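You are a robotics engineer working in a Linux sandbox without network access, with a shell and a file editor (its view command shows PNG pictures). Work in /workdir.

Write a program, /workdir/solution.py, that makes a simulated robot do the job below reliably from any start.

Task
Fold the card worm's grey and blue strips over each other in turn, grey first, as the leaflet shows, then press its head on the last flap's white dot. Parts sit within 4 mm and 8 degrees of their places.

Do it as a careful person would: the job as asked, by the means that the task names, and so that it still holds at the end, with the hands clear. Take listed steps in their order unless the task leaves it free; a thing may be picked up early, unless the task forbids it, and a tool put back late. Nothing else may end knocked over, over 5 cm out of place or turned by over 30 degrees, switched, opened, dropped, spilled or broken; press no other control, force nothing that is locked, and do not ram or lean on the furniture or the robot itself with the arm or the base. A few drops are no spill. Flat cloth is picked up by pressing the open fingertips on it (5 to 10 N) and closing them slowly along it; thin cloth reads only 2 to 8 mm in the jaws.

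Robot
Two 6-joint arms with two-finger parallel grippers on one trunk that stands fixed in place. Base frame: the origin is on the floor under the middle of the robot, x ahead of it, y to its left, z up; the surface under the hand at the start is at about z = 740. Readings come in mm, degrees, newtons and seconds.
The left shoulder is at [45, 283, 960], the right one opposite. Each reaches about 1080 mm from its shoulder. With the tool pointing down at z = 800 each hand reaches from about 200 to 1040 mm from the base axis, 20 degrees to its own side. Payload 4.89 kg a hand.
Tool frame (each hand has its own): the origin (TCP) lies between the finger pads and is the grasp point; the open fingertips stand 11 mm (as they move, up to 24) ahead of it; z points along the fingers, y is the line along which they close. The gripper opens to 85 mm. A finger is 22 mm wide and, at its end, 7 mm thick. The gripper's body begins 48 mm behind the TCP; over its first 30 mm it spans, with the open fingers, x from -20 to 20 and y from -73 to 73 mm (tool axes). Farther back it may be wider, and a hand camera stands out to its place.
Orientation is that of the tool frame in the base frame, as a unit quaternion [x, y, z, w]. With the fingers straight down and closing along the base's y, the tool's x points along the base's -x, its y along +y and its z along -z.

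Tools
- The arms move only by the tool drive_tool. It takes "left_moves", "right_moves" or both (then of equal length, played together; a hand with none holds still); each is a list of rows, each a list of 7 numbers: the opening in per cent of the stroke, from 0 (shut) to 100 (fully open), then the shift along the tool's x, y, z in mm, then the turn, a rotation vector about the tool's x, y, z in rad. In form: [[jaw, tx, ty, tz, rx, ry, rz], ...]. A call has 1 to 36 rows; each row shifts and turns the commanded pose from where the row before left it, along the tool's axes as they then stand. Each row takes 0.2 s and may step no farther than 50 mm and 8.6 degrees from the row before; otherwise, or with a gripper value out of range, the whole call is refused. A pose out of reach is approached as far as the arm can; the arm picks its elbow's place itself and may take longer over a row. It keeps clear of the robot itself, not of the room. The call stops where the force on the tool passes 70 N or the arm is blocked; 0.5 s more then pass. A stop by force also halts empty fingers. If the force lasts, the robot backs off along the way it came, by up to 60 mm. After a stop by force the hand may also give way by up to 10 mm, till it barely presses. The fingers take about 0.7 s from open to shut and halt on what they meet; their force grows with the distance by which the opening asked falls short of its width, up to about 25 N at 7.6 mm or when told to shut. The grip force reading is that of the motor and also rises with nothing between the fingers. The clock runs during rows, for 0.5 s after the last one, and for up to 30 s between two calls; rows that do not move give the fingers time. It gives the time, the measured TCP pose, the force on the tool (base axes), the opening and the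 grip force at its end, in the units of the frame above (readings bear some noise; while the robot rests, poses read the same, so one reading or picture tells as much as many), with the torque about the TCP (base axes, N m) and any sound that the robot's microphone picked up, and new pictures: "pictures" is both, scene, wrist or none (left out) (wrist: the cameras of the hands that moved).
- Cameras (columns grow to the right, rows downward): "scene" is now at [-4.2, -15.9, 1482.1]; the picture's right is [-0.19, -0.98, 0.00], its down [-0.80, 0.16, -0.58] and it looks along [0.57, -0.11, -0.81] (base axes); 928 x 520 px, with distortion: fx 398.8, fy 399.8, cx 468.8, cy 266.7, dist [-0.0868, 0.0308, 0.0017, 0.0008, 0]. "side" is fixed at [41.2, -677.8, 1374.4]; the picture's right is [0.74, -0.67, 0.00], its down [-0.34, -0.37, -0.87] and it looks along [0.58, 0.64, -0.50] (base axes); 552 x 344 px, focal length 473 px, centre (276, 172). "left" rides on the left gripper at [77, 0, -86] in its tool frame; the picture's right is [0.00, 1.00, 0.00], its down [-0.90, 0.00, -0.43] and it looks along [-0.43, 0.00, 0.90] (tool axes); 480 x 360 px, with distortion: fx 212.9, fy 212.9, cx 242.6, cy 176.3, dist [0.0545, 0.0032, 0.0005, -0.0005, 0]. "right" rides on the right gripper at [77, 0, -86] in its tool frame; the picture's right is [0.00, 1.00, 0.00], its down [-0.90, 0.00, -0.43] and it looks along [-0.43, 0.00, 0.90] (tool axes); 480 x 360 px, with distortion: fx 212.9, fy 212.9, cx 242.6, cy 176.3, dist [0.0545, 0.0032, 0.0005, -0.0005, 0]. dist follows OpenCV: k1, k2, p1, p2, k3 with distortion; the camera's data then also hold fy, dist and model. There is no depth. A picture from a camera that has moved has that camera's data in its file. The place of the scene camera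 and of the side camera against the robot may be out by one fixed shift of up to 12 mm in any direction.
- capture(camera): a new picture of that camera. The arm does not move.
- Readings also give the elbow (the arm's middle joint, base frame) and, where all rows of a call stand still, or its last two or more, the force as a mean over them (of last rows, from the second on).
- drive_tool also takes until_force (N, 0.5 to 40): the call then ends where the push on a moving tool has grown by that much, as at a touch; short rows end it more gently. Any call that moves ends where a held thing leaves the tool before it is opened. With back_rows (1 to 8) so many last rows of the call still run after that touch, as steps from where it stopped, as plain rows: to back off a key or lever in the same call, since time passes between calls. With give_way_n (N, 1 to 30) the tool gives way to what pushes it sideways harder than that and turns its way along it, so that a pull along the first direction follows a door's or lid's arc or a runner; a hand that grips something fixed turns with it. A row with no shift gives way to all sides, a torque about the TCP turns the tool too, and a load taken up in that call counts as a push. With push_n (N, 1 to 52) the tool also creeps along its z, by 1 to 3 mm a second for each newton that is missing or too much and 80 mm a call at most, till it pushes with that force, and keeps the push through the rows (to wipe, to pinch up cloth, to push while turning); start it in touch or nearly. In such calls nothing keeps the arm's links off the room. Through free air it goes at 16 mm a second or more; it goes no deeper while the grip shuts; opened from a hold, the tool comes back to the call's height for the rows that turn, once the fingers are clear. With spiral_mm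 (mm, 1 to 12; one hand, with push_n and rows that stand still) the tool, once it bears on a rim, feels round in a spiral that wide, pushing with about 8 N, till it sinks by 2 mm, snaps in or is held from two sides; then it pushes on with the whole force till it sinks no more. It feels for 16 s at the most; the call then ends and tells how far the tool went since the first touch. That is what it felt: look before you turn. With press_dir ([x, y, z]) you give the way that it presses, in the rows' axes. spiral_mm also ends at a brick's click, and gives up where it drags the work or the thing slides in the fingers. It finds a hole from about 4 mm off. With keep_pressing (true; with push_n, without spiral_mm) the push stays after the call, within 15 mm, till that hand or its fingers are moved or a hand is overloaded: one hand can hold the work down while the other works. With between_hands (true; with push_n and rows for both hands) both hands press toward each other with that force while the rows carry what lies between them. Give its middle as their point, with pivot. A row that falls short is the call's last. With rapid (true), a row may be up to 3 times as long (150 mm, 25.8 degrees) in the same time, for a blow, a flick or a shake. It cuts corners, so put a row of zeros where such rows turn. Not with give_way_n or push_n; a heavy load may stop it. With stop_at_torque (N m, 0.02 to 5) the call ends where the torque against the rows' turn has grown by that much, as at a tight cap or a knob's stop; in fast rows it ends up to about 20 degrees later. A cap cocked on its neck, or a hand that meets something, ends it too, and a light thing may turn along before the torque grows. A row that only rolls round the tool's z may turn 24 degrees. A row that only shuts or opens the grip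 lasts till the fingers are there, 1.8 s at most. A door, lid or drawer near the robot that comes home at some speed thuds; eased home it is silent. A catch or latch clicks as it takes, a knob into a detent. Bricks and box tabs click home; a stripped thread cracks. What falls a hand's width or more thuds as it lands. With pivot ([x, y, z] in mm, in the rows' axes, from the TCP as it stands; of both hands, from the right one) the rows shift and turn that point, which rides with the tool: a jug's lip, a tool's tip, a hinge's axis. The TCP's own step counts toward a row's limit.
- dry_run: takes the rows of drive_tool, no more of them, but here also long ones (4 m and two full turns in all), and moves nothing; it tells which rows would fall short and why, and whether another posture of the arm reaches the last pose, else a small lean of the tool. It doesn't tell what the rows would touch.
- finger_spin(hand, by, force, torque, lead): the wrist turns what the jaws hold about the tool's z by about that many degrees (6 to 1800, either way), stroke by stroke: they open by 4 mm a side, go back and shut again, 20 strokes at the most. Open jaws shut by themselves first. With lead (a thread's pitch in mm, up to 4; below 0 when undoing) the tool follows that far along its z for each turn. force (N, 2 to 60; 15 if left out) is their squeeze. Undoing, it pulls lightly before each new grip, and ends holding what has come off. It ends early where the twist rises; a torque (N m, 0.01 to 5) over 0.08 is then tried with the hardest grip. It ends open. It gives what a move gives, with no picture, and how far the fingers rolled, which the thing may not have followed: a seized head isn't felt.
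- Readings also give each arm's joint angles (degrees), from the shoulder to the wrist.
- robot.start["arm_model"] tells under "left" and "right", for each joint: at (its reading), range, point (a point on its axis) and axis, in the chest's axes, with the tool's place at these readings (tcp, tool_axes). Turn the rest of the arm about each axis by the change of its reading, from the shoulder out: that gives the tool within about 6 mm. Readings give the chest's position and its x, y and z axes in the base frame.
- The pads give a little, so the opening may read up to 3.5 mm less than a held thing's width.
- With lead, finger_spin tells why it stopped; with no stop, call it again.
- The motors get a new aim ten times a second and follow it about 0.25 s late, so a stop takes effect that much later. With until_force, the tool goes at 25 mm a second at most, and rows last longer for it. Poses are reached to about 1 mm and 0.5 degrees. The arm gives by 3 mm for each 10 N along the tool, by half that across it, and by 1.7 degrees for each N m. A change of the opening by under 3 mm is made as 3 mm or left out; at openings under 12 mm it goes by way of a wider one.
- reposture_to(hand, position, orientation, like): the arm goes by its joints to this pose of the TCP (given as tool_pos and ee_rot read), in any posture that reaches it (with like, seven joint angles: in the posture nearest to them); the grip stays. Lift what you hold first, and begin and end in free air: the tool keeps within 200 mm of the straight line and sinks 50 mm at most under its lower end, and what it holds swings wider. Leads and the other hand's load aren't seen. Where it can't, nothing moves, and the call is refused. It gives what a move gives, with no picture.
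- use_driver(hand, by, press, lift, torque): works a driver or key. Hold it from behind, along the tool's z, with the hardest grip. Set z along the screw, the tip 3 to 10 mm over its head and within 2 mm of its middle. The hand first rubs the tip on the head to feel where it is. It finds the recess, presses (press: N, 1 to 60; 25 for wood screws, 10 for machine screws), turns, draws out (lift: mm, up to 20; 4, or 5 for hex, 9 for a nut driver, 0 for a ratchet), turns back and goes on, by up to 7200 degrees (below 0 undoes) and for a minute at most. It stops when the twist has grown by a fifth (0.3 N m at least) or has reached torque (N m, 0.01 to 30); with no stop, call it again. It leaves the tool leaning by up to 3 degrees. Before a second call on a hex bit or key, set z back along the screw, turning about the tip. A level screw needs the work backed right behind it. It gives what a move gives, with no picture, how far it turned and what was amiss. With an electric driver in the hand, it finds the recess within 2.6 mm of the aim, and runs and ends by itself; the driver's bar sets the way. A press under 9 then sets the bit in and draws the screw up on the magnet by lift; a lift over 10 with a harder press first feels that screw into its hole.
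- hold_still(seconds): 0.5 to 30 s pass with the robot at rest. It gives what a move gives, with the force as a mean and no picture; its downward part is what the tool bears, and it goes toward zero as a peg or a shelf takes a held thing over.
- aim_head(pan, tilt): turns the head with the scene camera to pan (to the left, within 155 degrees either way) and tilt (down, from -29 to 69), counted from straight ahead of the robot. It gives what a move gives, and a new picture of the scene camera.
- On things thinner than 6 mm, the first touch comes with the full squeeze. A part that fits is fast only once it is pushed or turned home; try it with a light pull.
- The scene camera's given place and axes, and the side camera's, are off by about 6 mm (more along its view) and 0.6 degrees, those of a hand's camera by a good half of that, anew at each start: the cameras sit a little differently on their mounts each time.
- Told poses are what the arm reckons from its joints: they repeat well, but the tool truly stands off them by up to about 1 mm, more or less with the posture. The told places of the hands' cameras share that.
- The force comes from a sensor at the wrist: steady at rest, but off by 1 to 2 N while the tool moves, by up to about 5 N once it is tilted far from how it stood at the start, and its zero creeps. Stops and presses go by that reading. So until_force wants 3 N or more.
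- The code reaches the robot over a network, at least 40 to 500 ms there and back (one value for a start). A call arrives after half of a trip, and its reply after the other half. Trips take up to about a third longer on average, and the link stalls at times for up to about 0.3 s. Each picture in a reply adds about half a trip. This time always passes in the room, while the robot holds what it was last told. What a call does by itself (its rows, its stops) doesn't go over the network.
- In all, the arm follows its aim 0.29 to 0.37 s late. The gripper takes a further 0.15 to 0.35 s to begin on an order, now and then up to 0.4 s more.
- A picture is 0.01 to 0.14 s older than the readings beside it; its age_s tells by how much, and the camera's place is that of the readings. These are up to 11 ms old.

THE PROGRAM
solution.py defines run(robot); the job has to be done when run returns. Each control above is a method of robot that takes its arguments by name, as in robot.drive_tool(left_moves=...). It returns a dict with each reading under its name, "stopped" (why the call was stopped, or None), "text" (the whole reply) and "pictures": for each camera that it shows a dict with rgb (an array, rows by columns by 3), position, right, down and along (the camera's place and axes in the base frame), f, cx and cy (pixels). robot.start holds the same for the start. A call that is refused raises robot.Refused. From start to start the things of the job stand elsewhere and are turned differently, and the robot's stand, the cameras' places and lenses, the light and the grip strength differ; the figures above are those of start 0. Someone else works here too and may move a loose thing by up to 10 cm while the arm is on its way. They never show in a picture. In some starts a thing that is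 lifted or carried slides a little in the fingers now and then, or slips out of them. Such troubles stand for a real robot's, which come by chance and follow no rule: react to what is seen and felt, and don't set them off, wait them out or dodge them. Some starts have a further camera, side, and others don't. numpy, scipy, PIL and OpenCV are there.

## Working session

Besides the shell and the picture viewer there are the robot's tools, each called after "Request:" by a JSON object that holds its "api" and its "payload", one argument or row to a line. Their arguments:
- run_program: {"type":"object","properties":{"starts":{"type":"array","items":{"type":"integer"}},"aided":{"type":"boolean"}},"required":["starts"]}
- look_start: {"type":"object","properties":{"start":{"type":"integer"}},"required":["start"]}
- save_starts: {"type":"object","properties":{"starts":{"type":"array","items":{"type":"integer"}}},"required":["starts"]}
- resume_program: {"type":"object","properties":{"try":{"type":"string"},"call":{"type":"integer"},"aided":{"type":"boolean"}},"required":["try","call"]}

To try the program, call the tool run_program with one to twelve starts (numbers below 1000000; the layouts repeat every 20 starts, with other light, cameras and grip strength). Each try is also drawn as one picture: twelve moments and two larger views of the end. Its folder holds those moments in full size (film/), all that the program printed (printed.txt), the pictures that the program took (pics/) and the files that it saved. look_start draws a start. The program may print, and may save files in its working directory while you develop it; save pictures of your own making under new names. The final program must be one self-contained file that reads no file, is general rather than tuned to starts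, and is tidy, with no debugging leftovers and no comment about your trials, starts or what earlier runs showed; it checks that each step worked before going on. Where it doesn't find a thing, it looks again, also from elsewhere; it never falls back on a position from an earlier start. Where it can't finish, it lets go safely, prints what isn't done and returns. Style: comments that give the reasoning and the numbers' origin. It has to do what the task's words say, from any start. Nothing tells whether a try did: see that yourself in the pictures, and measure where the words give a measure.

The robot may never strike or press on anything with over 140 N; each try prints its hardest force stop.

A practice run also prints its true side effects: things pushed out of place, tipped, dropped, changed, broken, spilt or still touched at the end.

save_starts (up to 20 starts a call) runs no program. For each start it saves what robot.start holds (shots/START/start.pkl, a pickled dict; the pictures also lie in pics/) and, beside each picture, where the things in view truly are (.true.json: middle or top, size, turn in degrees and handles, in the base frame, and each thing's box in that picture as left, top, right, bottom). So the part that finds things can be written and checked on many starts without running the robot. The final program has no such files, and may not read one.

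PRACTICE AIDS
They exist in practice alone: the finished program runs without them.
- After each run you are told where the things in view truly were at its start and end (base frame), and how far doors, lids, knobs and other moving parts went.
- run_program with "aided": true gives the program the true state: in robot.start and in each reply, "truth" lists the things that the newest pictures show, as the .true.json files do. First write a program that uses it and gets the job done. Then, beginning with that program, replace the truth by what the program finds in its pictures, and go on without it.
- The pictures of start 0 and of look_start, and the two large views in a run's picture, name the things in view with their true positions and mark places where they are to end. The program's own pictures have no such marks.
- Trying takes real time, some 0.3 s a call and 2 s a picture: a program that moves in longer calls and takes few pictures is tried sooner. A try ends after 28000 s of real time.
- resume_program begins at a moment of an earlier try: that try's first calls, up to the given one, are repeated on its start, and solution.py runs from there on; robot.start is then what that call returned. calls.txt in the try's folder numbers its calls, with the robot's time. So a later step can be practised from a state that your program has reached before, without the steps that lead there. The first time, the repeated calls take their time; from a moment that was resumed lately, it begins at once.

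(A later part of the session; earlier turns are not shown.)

```bash
cd /workdir && wc -l worm.py dbg.py && cat mk.sh && cat dbg.py
```

```text
 1202 worm.py
   72 dbg.py
 1274 total
#!/bin/bash
cat worm.py dbg.py "$@" > solution.py


# ---------------- debug wrapper
import pickle, sys
_LOG = []; _TRACE = open('trace.txt', 'w')
class _Spy:
    def __init__(s, robot):
        s._r = robot; s.start = robot.start; s.Refused = robot.Refused; s.truth = {}; s.t = 0; s.n = 0; s.stops = ''; s.take(robot.start)
    def take(s, r):
        s.t = r.get('t', s.t)
        for t in r.get('truth') or []:
            o = s.truth.get(t['name'])
            if o and t['name'] in ('concertina leaflet', 'concertina project board') and (apart(o['centre'], t['centre']) > 2.5): print('   !moved', t['name'], o['centre'], t['centre'])
            s.truth[t['name']] = t
        return r
    def __getattr__(s, name):
        def call(**k):
            s.n += 1; r = s.take(getattr(s._r, name)(**k))
            if name == 'capture' and SAVE: _LOG.append((s.n, k['camera'], r['pictures'][k['camera']], dict(s.truth), _JOB[0].done if _JOB else None, _JOB[0].eyes.mounts.copy()))
            fr = []; f = sys._getframe(1)
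            while f and len(fr) < 4:
                if f.f_code.co_name not in ('drive', 'follow', '<listcomp>', 'w', '<genexpr>'): fr.append(f.f_code.co_name)
                f = f.f_back
            st = r.get('stopped'); st = 'touch' if st and 'as much as was asked' in st else st
            if name != 'capture': print(s.n, s.t, '<'.join(fr[:3]), ','.join(a[0] if 'moves' in a else '%s=%s' % (a, k[a]) for a in k if a != 'press_dir'), st or '', '| L', r.get('left_tool_pos'), r.get('left_ft_force'), r.get('left_grip_width'), '| R', r.get('right_tool_pos'), r.get('right_ft_force'), r.get('right_grip_width'), file=_TRACE, flush=True)
            for l in r['text'].split('\n'):
                if 'stops so far' in l and l != s.stops: s.stops = l; note('!', l)
                if 'sound' in l or 'heard' in l or 'short' in l: note('!', l[:170])
            return r
        return call
_SPY = []; _JOB = []
_FL = ['first grey', 'first blue', 'second grey', 'second blue', 'third grey', 'third blue', 'last grey']
def _true(kind):
    t = _SPY[0].truth.get('card worm' if kind == 'worm' else 'worm head')
    if not t: return None
    if kind == 'worm': return Place(np.array(t['centre']) + 14.7 * toward(t['yaw'] + 180), t['yaw'] + 180), t
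    return Place(t['centre'], t['yaw'] - 90), t
def _flaps(): return ' '.join('%.0f' % abs(_SPY[0].truth.get('card worm %s flap' % n, {}).get('now', 999)) for n in _FL)
def note(*words):
    out = []
    for w in words:
        if isinstance(w, Place):
            T = words[0] != 'jaws' and _true('worm' if words[0] == 'worm' else 'head')
            out.append('(%.1f %.1f %.1f %.1f)' % (*w.origin, wrap(w.heading)) + (' err %.1f %.1f %.1f' % (*(w.origin - T[0].origin)[:2], wrap(w.heading - T[0].heading)) if T else ''))
        else: out.append(str(w).replace(', ', ',').replace("'", ''))
    if words[0] == 'angle': out.append('| ' + _flaps())
    print('   #', *out, file=_TRACE, flush=True)
    if words[0] not in QUIET or (words[0] in ('worm', 'angle') and (words[1] is None or words[0] == 'angle' and words[1] < FOLDED)): print('%d %.0fs' % (_SPY[0].n, _SPY[0].t), *out)
def _watch(owner, name, tag, show=lambda r, a: [r]):
    f = owner[name] if isinstance(owner, dict) else getattr(owner, name)
    def w(*a, **k):
        r = f(*a, **k); note(tag, *show(r, a)); return r
    owner.__setitem__(name, w) if isinstance(owner, dict) else setattr(owner, name, w)
_watch(Eyes, 'find_worm', 'worm'); _watch(globals(), 'strip_angle', 'angle'); _watch(globals(), 'locate_head', 'head')
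_watch(Job, 'head_in_jaws', 'jaws', lambda r, a: [r, a[0].right.width()]); _watch(Job, 'glue', 'glue', lambda r, a: [a[1], r])
_watch(Job, 'calibrate', 'board', lambda r, a: [round(a[0].height, 1)]); _watch(Job, 'withdraw', 'TROUBLE', lambda r, a: [str(sys.exc_info()[1])[:130]])
_init = Job.__init__
def _spy_init(self, robot): _init(self, robot); _JOB[:] = [self]
Job.__init__ = _spy_init
_run = run
def _verdict():
    spy = _SPY[0]
    if not spy.truth: return
    spy.capture(camera='scene'); W, H = _true('worm'), _true('head')
    if W and H: print('END', _flaps(), 'head', np.round(W[0].local(H[0].origin)[:2], 1), 'z', H[1]['foot_top_z'], 'yaw', wrap(H[0].heading - W[0].heading - 90), 'tilt', H[1]['tilt'])
def run(robot):
    _SPY.append(_Spy(robot))
    try: (MAIN or _run)(_SPY[0]); _verdict()
    finally:
        if SAVE: pickle.dump(_LOG, open('log.pkl', 'wb'))
SAVE = True; QUIET = ('worm', 'angle', 'board', 'head', 'jaws'); MAIN = None
_watch(globals(), 'locate_fallen_head', 'fallen', lambda r, a: [r and [np.round(r[0], 1).tolist(), len(r[1])], 'true', [_SPY[0].truth.get('worm head', {}).get(k) for k in ('centre', 'tilt')]])
```

```bash
cd /workdir && sed -n 1,420p worm.py
```

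```text
"""Fold the card worm's grey and blue strips over each other and glue its head on.

1. Find the board, the worm and its head, and feel the height of the board.
2. Set the head aside and shift the worm to where both hands reach all its four sides.
3. Make the seven folds, grey first. One hand pins the loose worm; the other raises the
   strip, lays it over the stack and presses the crease. The cameras check each fold.
4. Press the head on the dot, test that the glue holds, and check where the head sits.

Lengths are in mm, angles in degrees and forces in N. A heading is a direction in the
level plane, counted from the base's x toward its y.
"""
import math

import cv2
import numpy as np
from scipy.optimize import least_squares
from scipy.spatial import cKDTree
from scipy.spatial.transform import Rotation

UP = np.array([0.0, 0.0, 1.0])

# The robot and its table.
BOARD_TOP = 749.0         # table at about 740 plus a 9 mm board; a touch gives the true height
PLATFORM_FRONT = 160.0    # nearer than this x, the robot's own platform stands above the board
SHUT_TIP = 24.0           # shut fingertips stand this far ahead of the TCP (robot's description)
STROKE = 85.0             # full opening of the jaws (robot's description)
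WRIST_RANGE = (80, 350)   # headings of the upright right hand that keep its last joint off its stops
PARK = {"left": (380.0, 400.0, 1000.0), "right": (380.0, -400.0, 1000.0)}  # out of the head's view
CAMERAS = ("scene", "left", "right")

# The worm, by the sizes of its parts. Its frame has the origin on the board under the middle
# of the stack, x along the unfolded grey strip and y along the unfolded blue one.
LEAF_ALONG = [-82.5, -70, -60, -50, -40, -30, -20, -10, 0, 10, 20, 30, 35, 40, 45, 48, 51, 53, 54.2]
LEAF_HALF_WIDTH = [0, 10.6, 18.8, 25.7, 31.8, 37, 41.1, 44, 45.5, 45.4, 43.3, 38.7, 35.1, 30.6,
                   24.5, 19.1, 13.1, 8.2, 0]
LEAF_THICK = 12.0
LEAF_RIM = (2.3, 11.5)    # height of the visible outline where the wall faces the camera, and elsewhere
LEAF_GRIP = (-42.0, 0.0, 19.0)  # TCP across the leaf's tail, where it fits the jaws, tips off the board
LEAF_GRIP_WIDTH = 74.0    # of the leaf at the pads' front edge
HINGE = 22.5              # the creases lie 45 apart, so each one is this far from the stack's middle
STRIP_END = (222.5, 183.0)  # reach of the unfolded grey and blue strip
STRIP_HALF_WIDTH = 20.0
FOLDS = 7                 # four grey and three blue, in turn (leaflet)
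FOLDED = 150              # a set crease rests above 160 degrees; an unset one springs back to about 110
STACK_TOP = 38.0          # the dot on the finished, flattened stack

# The head is a dome with a flat foot. Its frame is on the foot, x toward the face.
HEAD_WIDTH = 42.0
HEAD_TIPS = np.array([[-3.1, 11.1, 44.4], [-3.1, -11.1, 44.4]])  # the red ends of the feelers
HEAD_EYES = np.array([[14.6, 7.1, 25.3], [14.6, -7.1, 25.3]])
HEAD_MIDDLE = 13.0        # height of the middle of the yellow outline
HEAD_GRIP = 26.0          # TCP height that puts the pads on the straight wall, 3 mm over the foot
CARRY_HEIGHT = 28.0       # of the head's foot over the dot: the last flap's free edge springs up by 20

# Each fold needs a slanted hand on either side of its strip. With the strips at 45 degrees to
# the robot, no hand has to lean straight at the robot or at the leaflet behind the board.
WORK_HEADING = 135.0
WORK_GAP = 175.0          # room that a slanted hand needs between the stack and the leaflet

# Hues as (log red/green, log blue/green) less those of the pink board, which takes out the
# light's brightness and colour cast; and how far from each hue a pixel may lie.
PINK, GREEN, BLUE, GREY, YELLOW, RED, OTHER, UNSEEN = range(8)
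BOARD_HUE = np.array([0.42, -0.02])
HUES = np.array([(0, 0), (-1.06, -0.57), (-1.28, 0.37), (-0.32, 0), (-0.16, -1.1), (1.0, 0)])
HUE_SPREAD = np.array([0.25, 0.6, 0.55, 0.3, 0.4, 0.6])


class Trouble(Exception):
    """A step did not go as planned; it can be tried again after a new look."""


class GiveUp(Exception):
    """A step failed too often."""


# ---------------------------------------------------------------------------- geometry

def unit(vector):
    return np.asarray(vector, float) / np.linalg.norm(vector)


def toward(heading):
    return np.array([math.cos(math.radians(heading)), math.sin(math.radians(heading)), 0.0])


def heading_of(vector):
    return math.degrees(math.atan2(vector[1], vector[0]))


def wrap(degrees):
    return (degrees + 180) % 360 - 180


def apart(a, b):
    """Level distance between two points."""
    return math.hypot(a[0] - b[0], a[1] - b[1])


def gap(points, others):
    """Level distance from each of the points to the nearest of the others."""
    return cKDTree(np.reshape(others, (-1, 3))[:, :2]).query(np.asarray(points)[..., :2])[0]


def level_grid(low, high, height, step):
    x, y = np.meshgrid(np.arange(low[0], high[0], step), np.arange(low[1], high[1], step), indexing="ij")
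    return np.stack([x, y, np.full_like(x, height, dtype=float)], axis=-1)


class Place:
    """A level frame. Calling it turns its own coordinates into the base's."""

    def __init__(self, origin, heading):
        self.origin, self.heading = np.array(origin, float), heading
        self.axes = np.array([toward(heading), toward(heading + 90), UP])

    def __call__(self, *local):
        return self.origin + np.asarray(local[0] if len(local) == 1 else local, float) @ self.axes

    def local(self, points):
        return (points - self.origin) @ self.axes.T

    def seen_from(self, frame):
        return Place(frame.local(self.origin), self.heading - frame.heading)

    def turned(self, degrees):
        return Place(self.origin, self.heading + degrees)

    def near(self, other, mm, degrees):
        return apart(self.origin, other.origin) < mm and abs(wrap(self.heading - other.heading)) < degrees


def leaf_outline():
    """Evenly spaced points round the leaf, less its sharp tail, and their outward normals."""
    along = np.r_[LEAF_ALONG, LEAF_ALONG[-2::-1]]
    across = np.r_[np.negative(LEAF_HALF_WIDTH), LEAF_HALF_WIDTH[-2::-1]]
    length = np.r_[0, np.cumsum(np.hypot(np.diff(along), np.diff(across)))]
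    steps = np.linspace(4, length[-1] - 4, 121)
    corners = np.c_[np.interp(steps, length, along), np.interp(steps, length, across), 0 * steps]
    normals = np.cross(np.diff(corners, axis=0), UP)
    return (corners[1:] + corners[:-1]) / 2, normals / np.linalg.norm(normals, axis=1)[:, None]


LEAF, LEAF_NORMALS = leaf_outline()


def hinge_height(fold):
    """Height of the crease for a fold (counted from 0): each flap adds 2 mm to the stack."""
    return 25.5 + 2 * fold


def strip_length(fold):
    """Length of the card that this fold turns over."""
    return STRIP_END[fold % 2] - HINGE - 2 * HINGE * (fold // 2)


def card_footprint(done):
    """Points, 5 mm apart, that fill the outline of the stack and the strips after so many folds.

    A folded strip points the opposite way, so the strip for fold n has the heading 90 n.
    """
    strips = [level_grid((-HINGE, -STRIP_HALF_WIDTH), (HINGE + strip_length(fold) + 2, STRIP_HALF_WIDTH + 1), 0, 5)
              for fold in (done, done + 1)]
    return np.vstack([Place((0, 0, 0), 90 * (done + i))(strip.reshape(-1, 3)) for i, strip in enumerate(strips)])


def footprint(done):
    """The same for the whole worm, with its leaf."""
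    return np.vstack([card_footprint(done)] + [LEAF[::2] * (1, part, 1) for part in np.linspace(0, 1, 9)])


# ------------------------------------------------------------------------------ vision

class View:
    """One picture, sorted by colour, with its camera.

    mounts holds for each camera the error of its told pose: a turn and a shift in its own axes.
    """

    def __init__(self, camera, picture, mounts):
        self.index, self.mounts = CAMERAS.index(camera), mounts
        self.on_hand = camera != "scene"
        self.rgb = picture["rgb"].astype(np.float32)
        self.position = np.array(picture["position"], float)
        self.axes = np.array([picture["right"], picture["down"], picture["along"]], float)
        self.lens = np.array([[picture["f"], 0, picture["cx"]],
                              [0, picture.get("fy", picture["f"]), picture["cy"]], [0, 0, 1.0]])
        self.dist = np.array(picture.get("dist", np.zeros(5)), float)
        self.found_blobs = {}

        smooth = cv2.GaussianBlur(self.rgb, (0, 0), 0.7)
        logs = np.log(smooth + 4)
        hue = logs[..., [0, 2]] - logs[..., [1]]
        board = (np.abs(hue - BOARD_HUE) < (0.16, 0.13)).all(axis=2) & (smooth[..., 0] > 80)
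        board_seen = board.sum() > 500
        self.pink = np.median(hue[board], axis=0) if board_seen else BOARD_HUE
        brightness = np.median(smooth[board][:, 1]) if board_seen else 125.0
        off = np.stack([np.linalg.norm(hue - self.pink - each, axis=2) for each in HUES])
        self.colours = off.argmin(axis=0).astype(np.uint8)
        # The black fingers have the hue of the grey strip; only their darkness tells them apart.
        dark = (smooth[..., 1] < 0.3 * brightness) & np.isin(self.colours, (PINK, GREY))
        self.colours[dark | (off.min(axis=0) > HUE_SPREAD[self.colours])] = OTHER

    def camera(self, mounts=None):
        """The corrected position and axes of the camera."""
        mount = (self.mounts if mounts is None else mounts)[self.index]
        return (self.position + mount[3:] @ self.axes,
                Rotation.from_rotvec(np.radians(mount[:3])).as_matrix().T @ self.axes)

    def project(self, points, mounts=None):
        """Pixels of points, by OpenCV's lens model."""
        eye, axes = self.camera(mounts)
        local = (points - eye) @ axes.T
        depth = np.maximum(local[..., 2], 1.0)
        x, y = local[..., 0] / depth, local[..., 1] / depth
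        k1, k2, p1, p2 = self.dist[:4]
        r2 = x * x + y * y
        grow = 1 + k1 * r2 + k2 * r2 * r2
        bent = np.stack([x * grow + 2 * p1 * x * y + p2 * (r2 + 2 * x * x),
                         y * grow + p1 * (r2 + 2 * y * y) + 2 * p2 * x * y], axis=-1)
        return np.clip(bent * np.diag(self.lens)[:2] + self.lens[:2, 2], -5000, 5000)

    def cast(self, pixel, height):
        """The point at this height that a pixel shows."""
        eye, axes = self.camera()
        flat = cv2.undistortPoints(np.reshape(pixel, (1, 1, 2)).astype(float), self.lens, self.dist)[0, 0]
        ray = np.r_[flat, 1] @ axes
        return eye + ray * (height - eye[2]) / min(ray[2], -1e-3)

    def scale(self, point):
        """Pixels per mm at a point."""
        eye, axes = self.camera()
        return self.lens[0, 0] / max((point - eye) @ axes[2], 1.0)

    def sample(self, pixels):
        column, row = np.moveaxis(np.rint(pixels).astype(int), -1, 0)
        rows, columns = self.colours.shape
        inside = (column >= 0) & (column < columns) & (row >= 0) & (row < rows)
        return np.where(inside, self.colours[row % rows, column % columns], UNSEEN)

    def colour_at(self, points):
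        return self.sample(self.project(points))

    def blobs(self, colour):
        """The pixels of each patch of a colour, largest first, without specks of grain."""
        if colour not in self.found_blobs:
            _, labels = cv2.connectedComponents((self.colours == colour).astype(np.uint8))
            sizes = np.bincount(labels.ravel())
            self.found_blobs[colour] = [np.argwhere(labels == label)[:, ::-1] for label in np.argsort(-sizes)
                                        if label > 0 and sizes[label] >= 12]
        return self.found_blobs[colour]

    def leaf_edges(self, pixels, normals, reach):
        """Where green turns to pink along each normal, to a fraction of a pixel, and whether it does.

        The edge is the steepest rise of the colour's part that is not green. Unlike brightness,
        that does not change in the leaf's own shade.
        """
        steps = np.arange(-reach - 4, reach + 4.1, 0.5)
        lines = (pixels[:, None] + steps[:, None] * normals[:, None]).astype(np.float32)
        rgb = cv2.remap(self.rgb, lines[..., 0], lines[..., 1], cv2.INTER_LINEAR)
        colours = self.sample(lines)
        green = unit(np.exp(np.insert(self.pink + HUES[GREEN], 1, 0)))
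        foreign = np.linalg.norm(np.cross(rgb, green), axis=2)
        rise = foreign[:, 10:-6] + foreign[:, 9:-7] - foreign[:, 7:-9] - foreign[:, 6:-10]
        # Green 3 to 4 pixels inside and pink as far outside: neither a strip nor a finger is in front.
        crossing = ((colours[:, :-16] == GREEN) & (colours[:, 2:-14] == GREEN)
                    & (colours[:, 14:-2] == PINK) & (colours[:, 16:] == PINK))
        best = np.where(crossing, rise, 0)[:, 1:-1].argmax(axis=1) + 1
        each = np.arange(len(pixels))
        before, peak, after = (rise[each, best + shift] for shift in (-1, 0, 1))
        found = crossing[each, best] & (peak > 10) & (peak >= before) & (peak >= after)
        offset = steps[8 + best] + 0.25 * (before - after) / np.minimum(before - 2 * peak + after, -1e-3)
        return pixels + offset[:, None] * normals, found


class Board:
    """The free part of the pink board. The leaflet stands along its far edge."""

    def __init__(self, place, half_size):
        self.place, self.half_size = place, np.array(half_size)

    def margin(self, points):
        return (self.half_size - np.abs(self.place.local(points)[..., :2])).min(axis=-1)

    def to_leaflet(self, points):
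        return self.half_size[0] - self.place.local(points)[..., 0]

    def grid(self, height, step, border=0):
        middle = self.place.origin[:2]
        return level_grid(middle - self.half_size - border, middle + self.half_size + border, height, step)

    def may_hold(self, points):
        """Leaves out the leaflet's drawings, but not a part that was pushed 10 cm off the board."""
        return (self.margin(points) > -120) & (self.to_leaflet(points) > 0)


def find_board(view, height):
    """The largest pink rectangle on the table, if it has the board's size of about 330 by 440."""
    grid = level_grid((PLATFORM_FRONT, -550), (950, 550), height, 2.0)
    pink = cv2.morphologyEx((view.colour_at(grid) == PINK).astype(np.uint8), cv2.MORPH_OPEN, np.ones((9, 9)))
    joined = cv2.morphologyEx(pink, cv2.MORPH_CLOSE, np.ones((31, 31)))  # bridges a strip lying across
    count, labels, stats, _ = cv2.connectedComponentsWithStats(joined)
    if count < 2:
        return None
    points = grid[(labels == 1 + stats[1:, cv2.CC_STAT_AREA].argmax()) & (pink > 0)]
    middle, size, heading = cv2.minAreaRect(points[:, :2].astype(np.float32))
    quarters = round(heading / 90)
    size = size[::-1] if quarters % 2 else size
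    if not (280 < size[0] < 380 and 400 < size[1] < 480):
        return None
    return Board(Place((*middle, height), heading - 90 * quarters), np.divide(size, 2))


def find_leaf(view, board, height):
    """The worm's rough place: where the leaf's shape covers most green, no pink, and has no green round it."""
    step, half = 3.0, 32
    grid = board.grid(height + 0.7 * LEAF_THICK, step, 100)
    colours = view.colour_at(grid)
    green = ((colours == GREEN) & board.may_hold(grid)).astype(np.float32)
    pink = (colours == PINK).astype(np.float32)
    best, place = 1200 / step ** 2, None  # at least a seventh of the leaf's 8500 square mm must show
    for heading in range(0, 360, 5):
        shapes = np.zeros((2, 2 * half + 1, 2 * half + 1), np.uint8)
        for shape, grow in zip(shapes, (0, 10)):
            outline = Place((0, 0, 0), heading)(LEAF + grow * LEAF_NORMALS)[:, 1::-1] / step + half
            cv2.fillPoly(shape, [np.rint(16 * outline).astype(np.int32)], 1, shift=4)
        inside, ring = shapes[0].astype(np.float32), (shapes[1] - shapes[0]).astype(np.float32)
        score = cv2.filter2D(green, -1, inside - ring) - cv2.filter2D(pink, -1, inside)
        at = np.unravel_index(score.argmax(), score.shape)
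        if score[at] > best:
            best, place = score[at], Place((*grid[at][:2], height), heading)
    return place


class Rim:
    """The leaf's outline as traced in one view, and the worm's place that fits it."""

    ENOUGH = 20  # of the outline's 120 points

    def __init__(self, view, worm):
        self.view, self.worm = view, worm
        for reach in (8, 4, 3):  # the search narrows from the rough place's error to the edge's blur
            self.trace(reach)
            if len(self.points) < self.ENOUGH:
                return
            fit = least_squares(lambda x: self.misfit(self.shifted(x)), np.zeros(3), loss="soft_l1")
            self.worm = self.shifted(fit.x)

    def shifted(self, x):
        return Place(self.worm.origin + (x[0], x[1], 0), self.worm.heading + x[2])

    def trace(self, reach):
        view, worm = self.view, self.worm
        outward = LEAF_NORMALS @ worm.axes
        wall_hidden = np.sum(outward * (view.camera()[0] - worm(LEAF)), axis=1) < 0
        points = LEAF + np.outer(np.take(LEAF_RIM, wall_hidden), UP)
        pixels = view.project(worm(points))
        normals = (view.project(worm(points) + np.cross(UP, outward)) - pixels) @ [[0, 1], [-1, 0]]
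        normals /= np.linalg.norm(normals, axis=1)[:, None] + 1e-9
        edges, found = view.leaf_edges(pixels, normals, max(2, round(reach * view.scale(worm.origin))))
        self.points, self.edges, self.normals = points[found], edges[found], normals[found]

    def misfit(self, worm, mounts=None, shift=0):
        """Pixels between the traced edge and the outline of a worm at this place."""
        return np.sum((self.view.project(worm(self.points) + shift, mounts) - self.edges) * self.normals, axis=1)


class Eyes:
    """The cameras. Each look at the leaf also teaches how they truly sit on their mounts."""

    def __init__(self, robot):
        self.robot, self.head_aim = robot, None
        self.mounts = np.zeros((3, 6))
        # How far the mounts may be off, by the robot's description: 0.6 degrees and about 6 mm
        # for the scene camera, more along its view, and a good half of that for a hand's.
        spread = [[0.6, 0.6, 0.6, 5, 5, 9]] + 2 * [[0.35, 0.35, 0.35, 2.5, 2.5, 4.5]]
        self.weights = np.diag(1 / np.ravel(spread))

    def aim_head(self, pan, tilt):
        if (pan, tilt) != self.head_aim:
            self.robot.aim_head(pan=pan, tilt=tilt)
            self.head_aim = (pan, tilt)

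    def look(self, *cameras):
        self.robot.hold_still(seconds=0.5)  # the arm lags by 0.37 s and a picture by 0.14 s at most
        return [View(camera, self.robot.capture(camera=camera)["pictures"][camera], self.mounts)
                for camera in cameras]

    def find_worm(self, views, board, height, learn=True, hand_views=1):
        """The worm's place that fits all views, of which so many must be from a hand; or None."""
        roughs = [(view, find_leaf(view, board, height)) for view in views]
        rims = [Rim(view, rough) for view, rough in roughs if rough]
        rims = [rim for rim in rims if len(rim.points) >= Rim.ENOUGH]
        if not rims:
            return None
        first = max(rims, key=lambda rim: (rim.view.on_hand, len(rim.points)))
        rims = [rim for rim in rims if rim.worm.near(first.worm, 45, 10)]  # beyond any mount's error
        if sum(rim.view.on_hand for rim in rims) < hand_views:
            return None

        def misfits(x):
            # Unknown are the worm's place, the change of the mounts, and for each view the arm's
            # own error (under 1 mm) and a bias of its edges. Each is divided by its usual size.
            worm, change, own = first.shifted(x), x[3:21], x[21:].reshape(-1, 4)
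            mounts = self.mounts + change.reshape(3, 6)
            edges = [(rim.misfit(worm, mounts, each[:3]) + each[3]) / 0.7 for rim, each in zip(rims, own)]
            return np.concatenate([self.weights @ change, (own / (0.6, 0.6, 0.6, 0.3)).ravel(), *edges])

        fit = least_squares(misfits, np.zeros(21 + 4 * len(rims)))
        priors, edges = np.split(fit.fun, [18 + 4 * len(rims)])
        if np.sum(priors ** 2) > 60 or np.mean(edges ** 2) > 4:
            return None  # the views disagree: the worm moved between them, or this is not its leaf
        if learn:
            self.mounts += fit.x[3:21].reshape(3, 6)
            covariance = np.linalg.inv(fit.jac.T @ fit.jac)[3:21, 3:21]
            self.weights = np.linalg.cholesky(np.linalg.inv(covariance)).T
        return first.shifted(fit.x)


def strip_angle(views, worm, fold):
```

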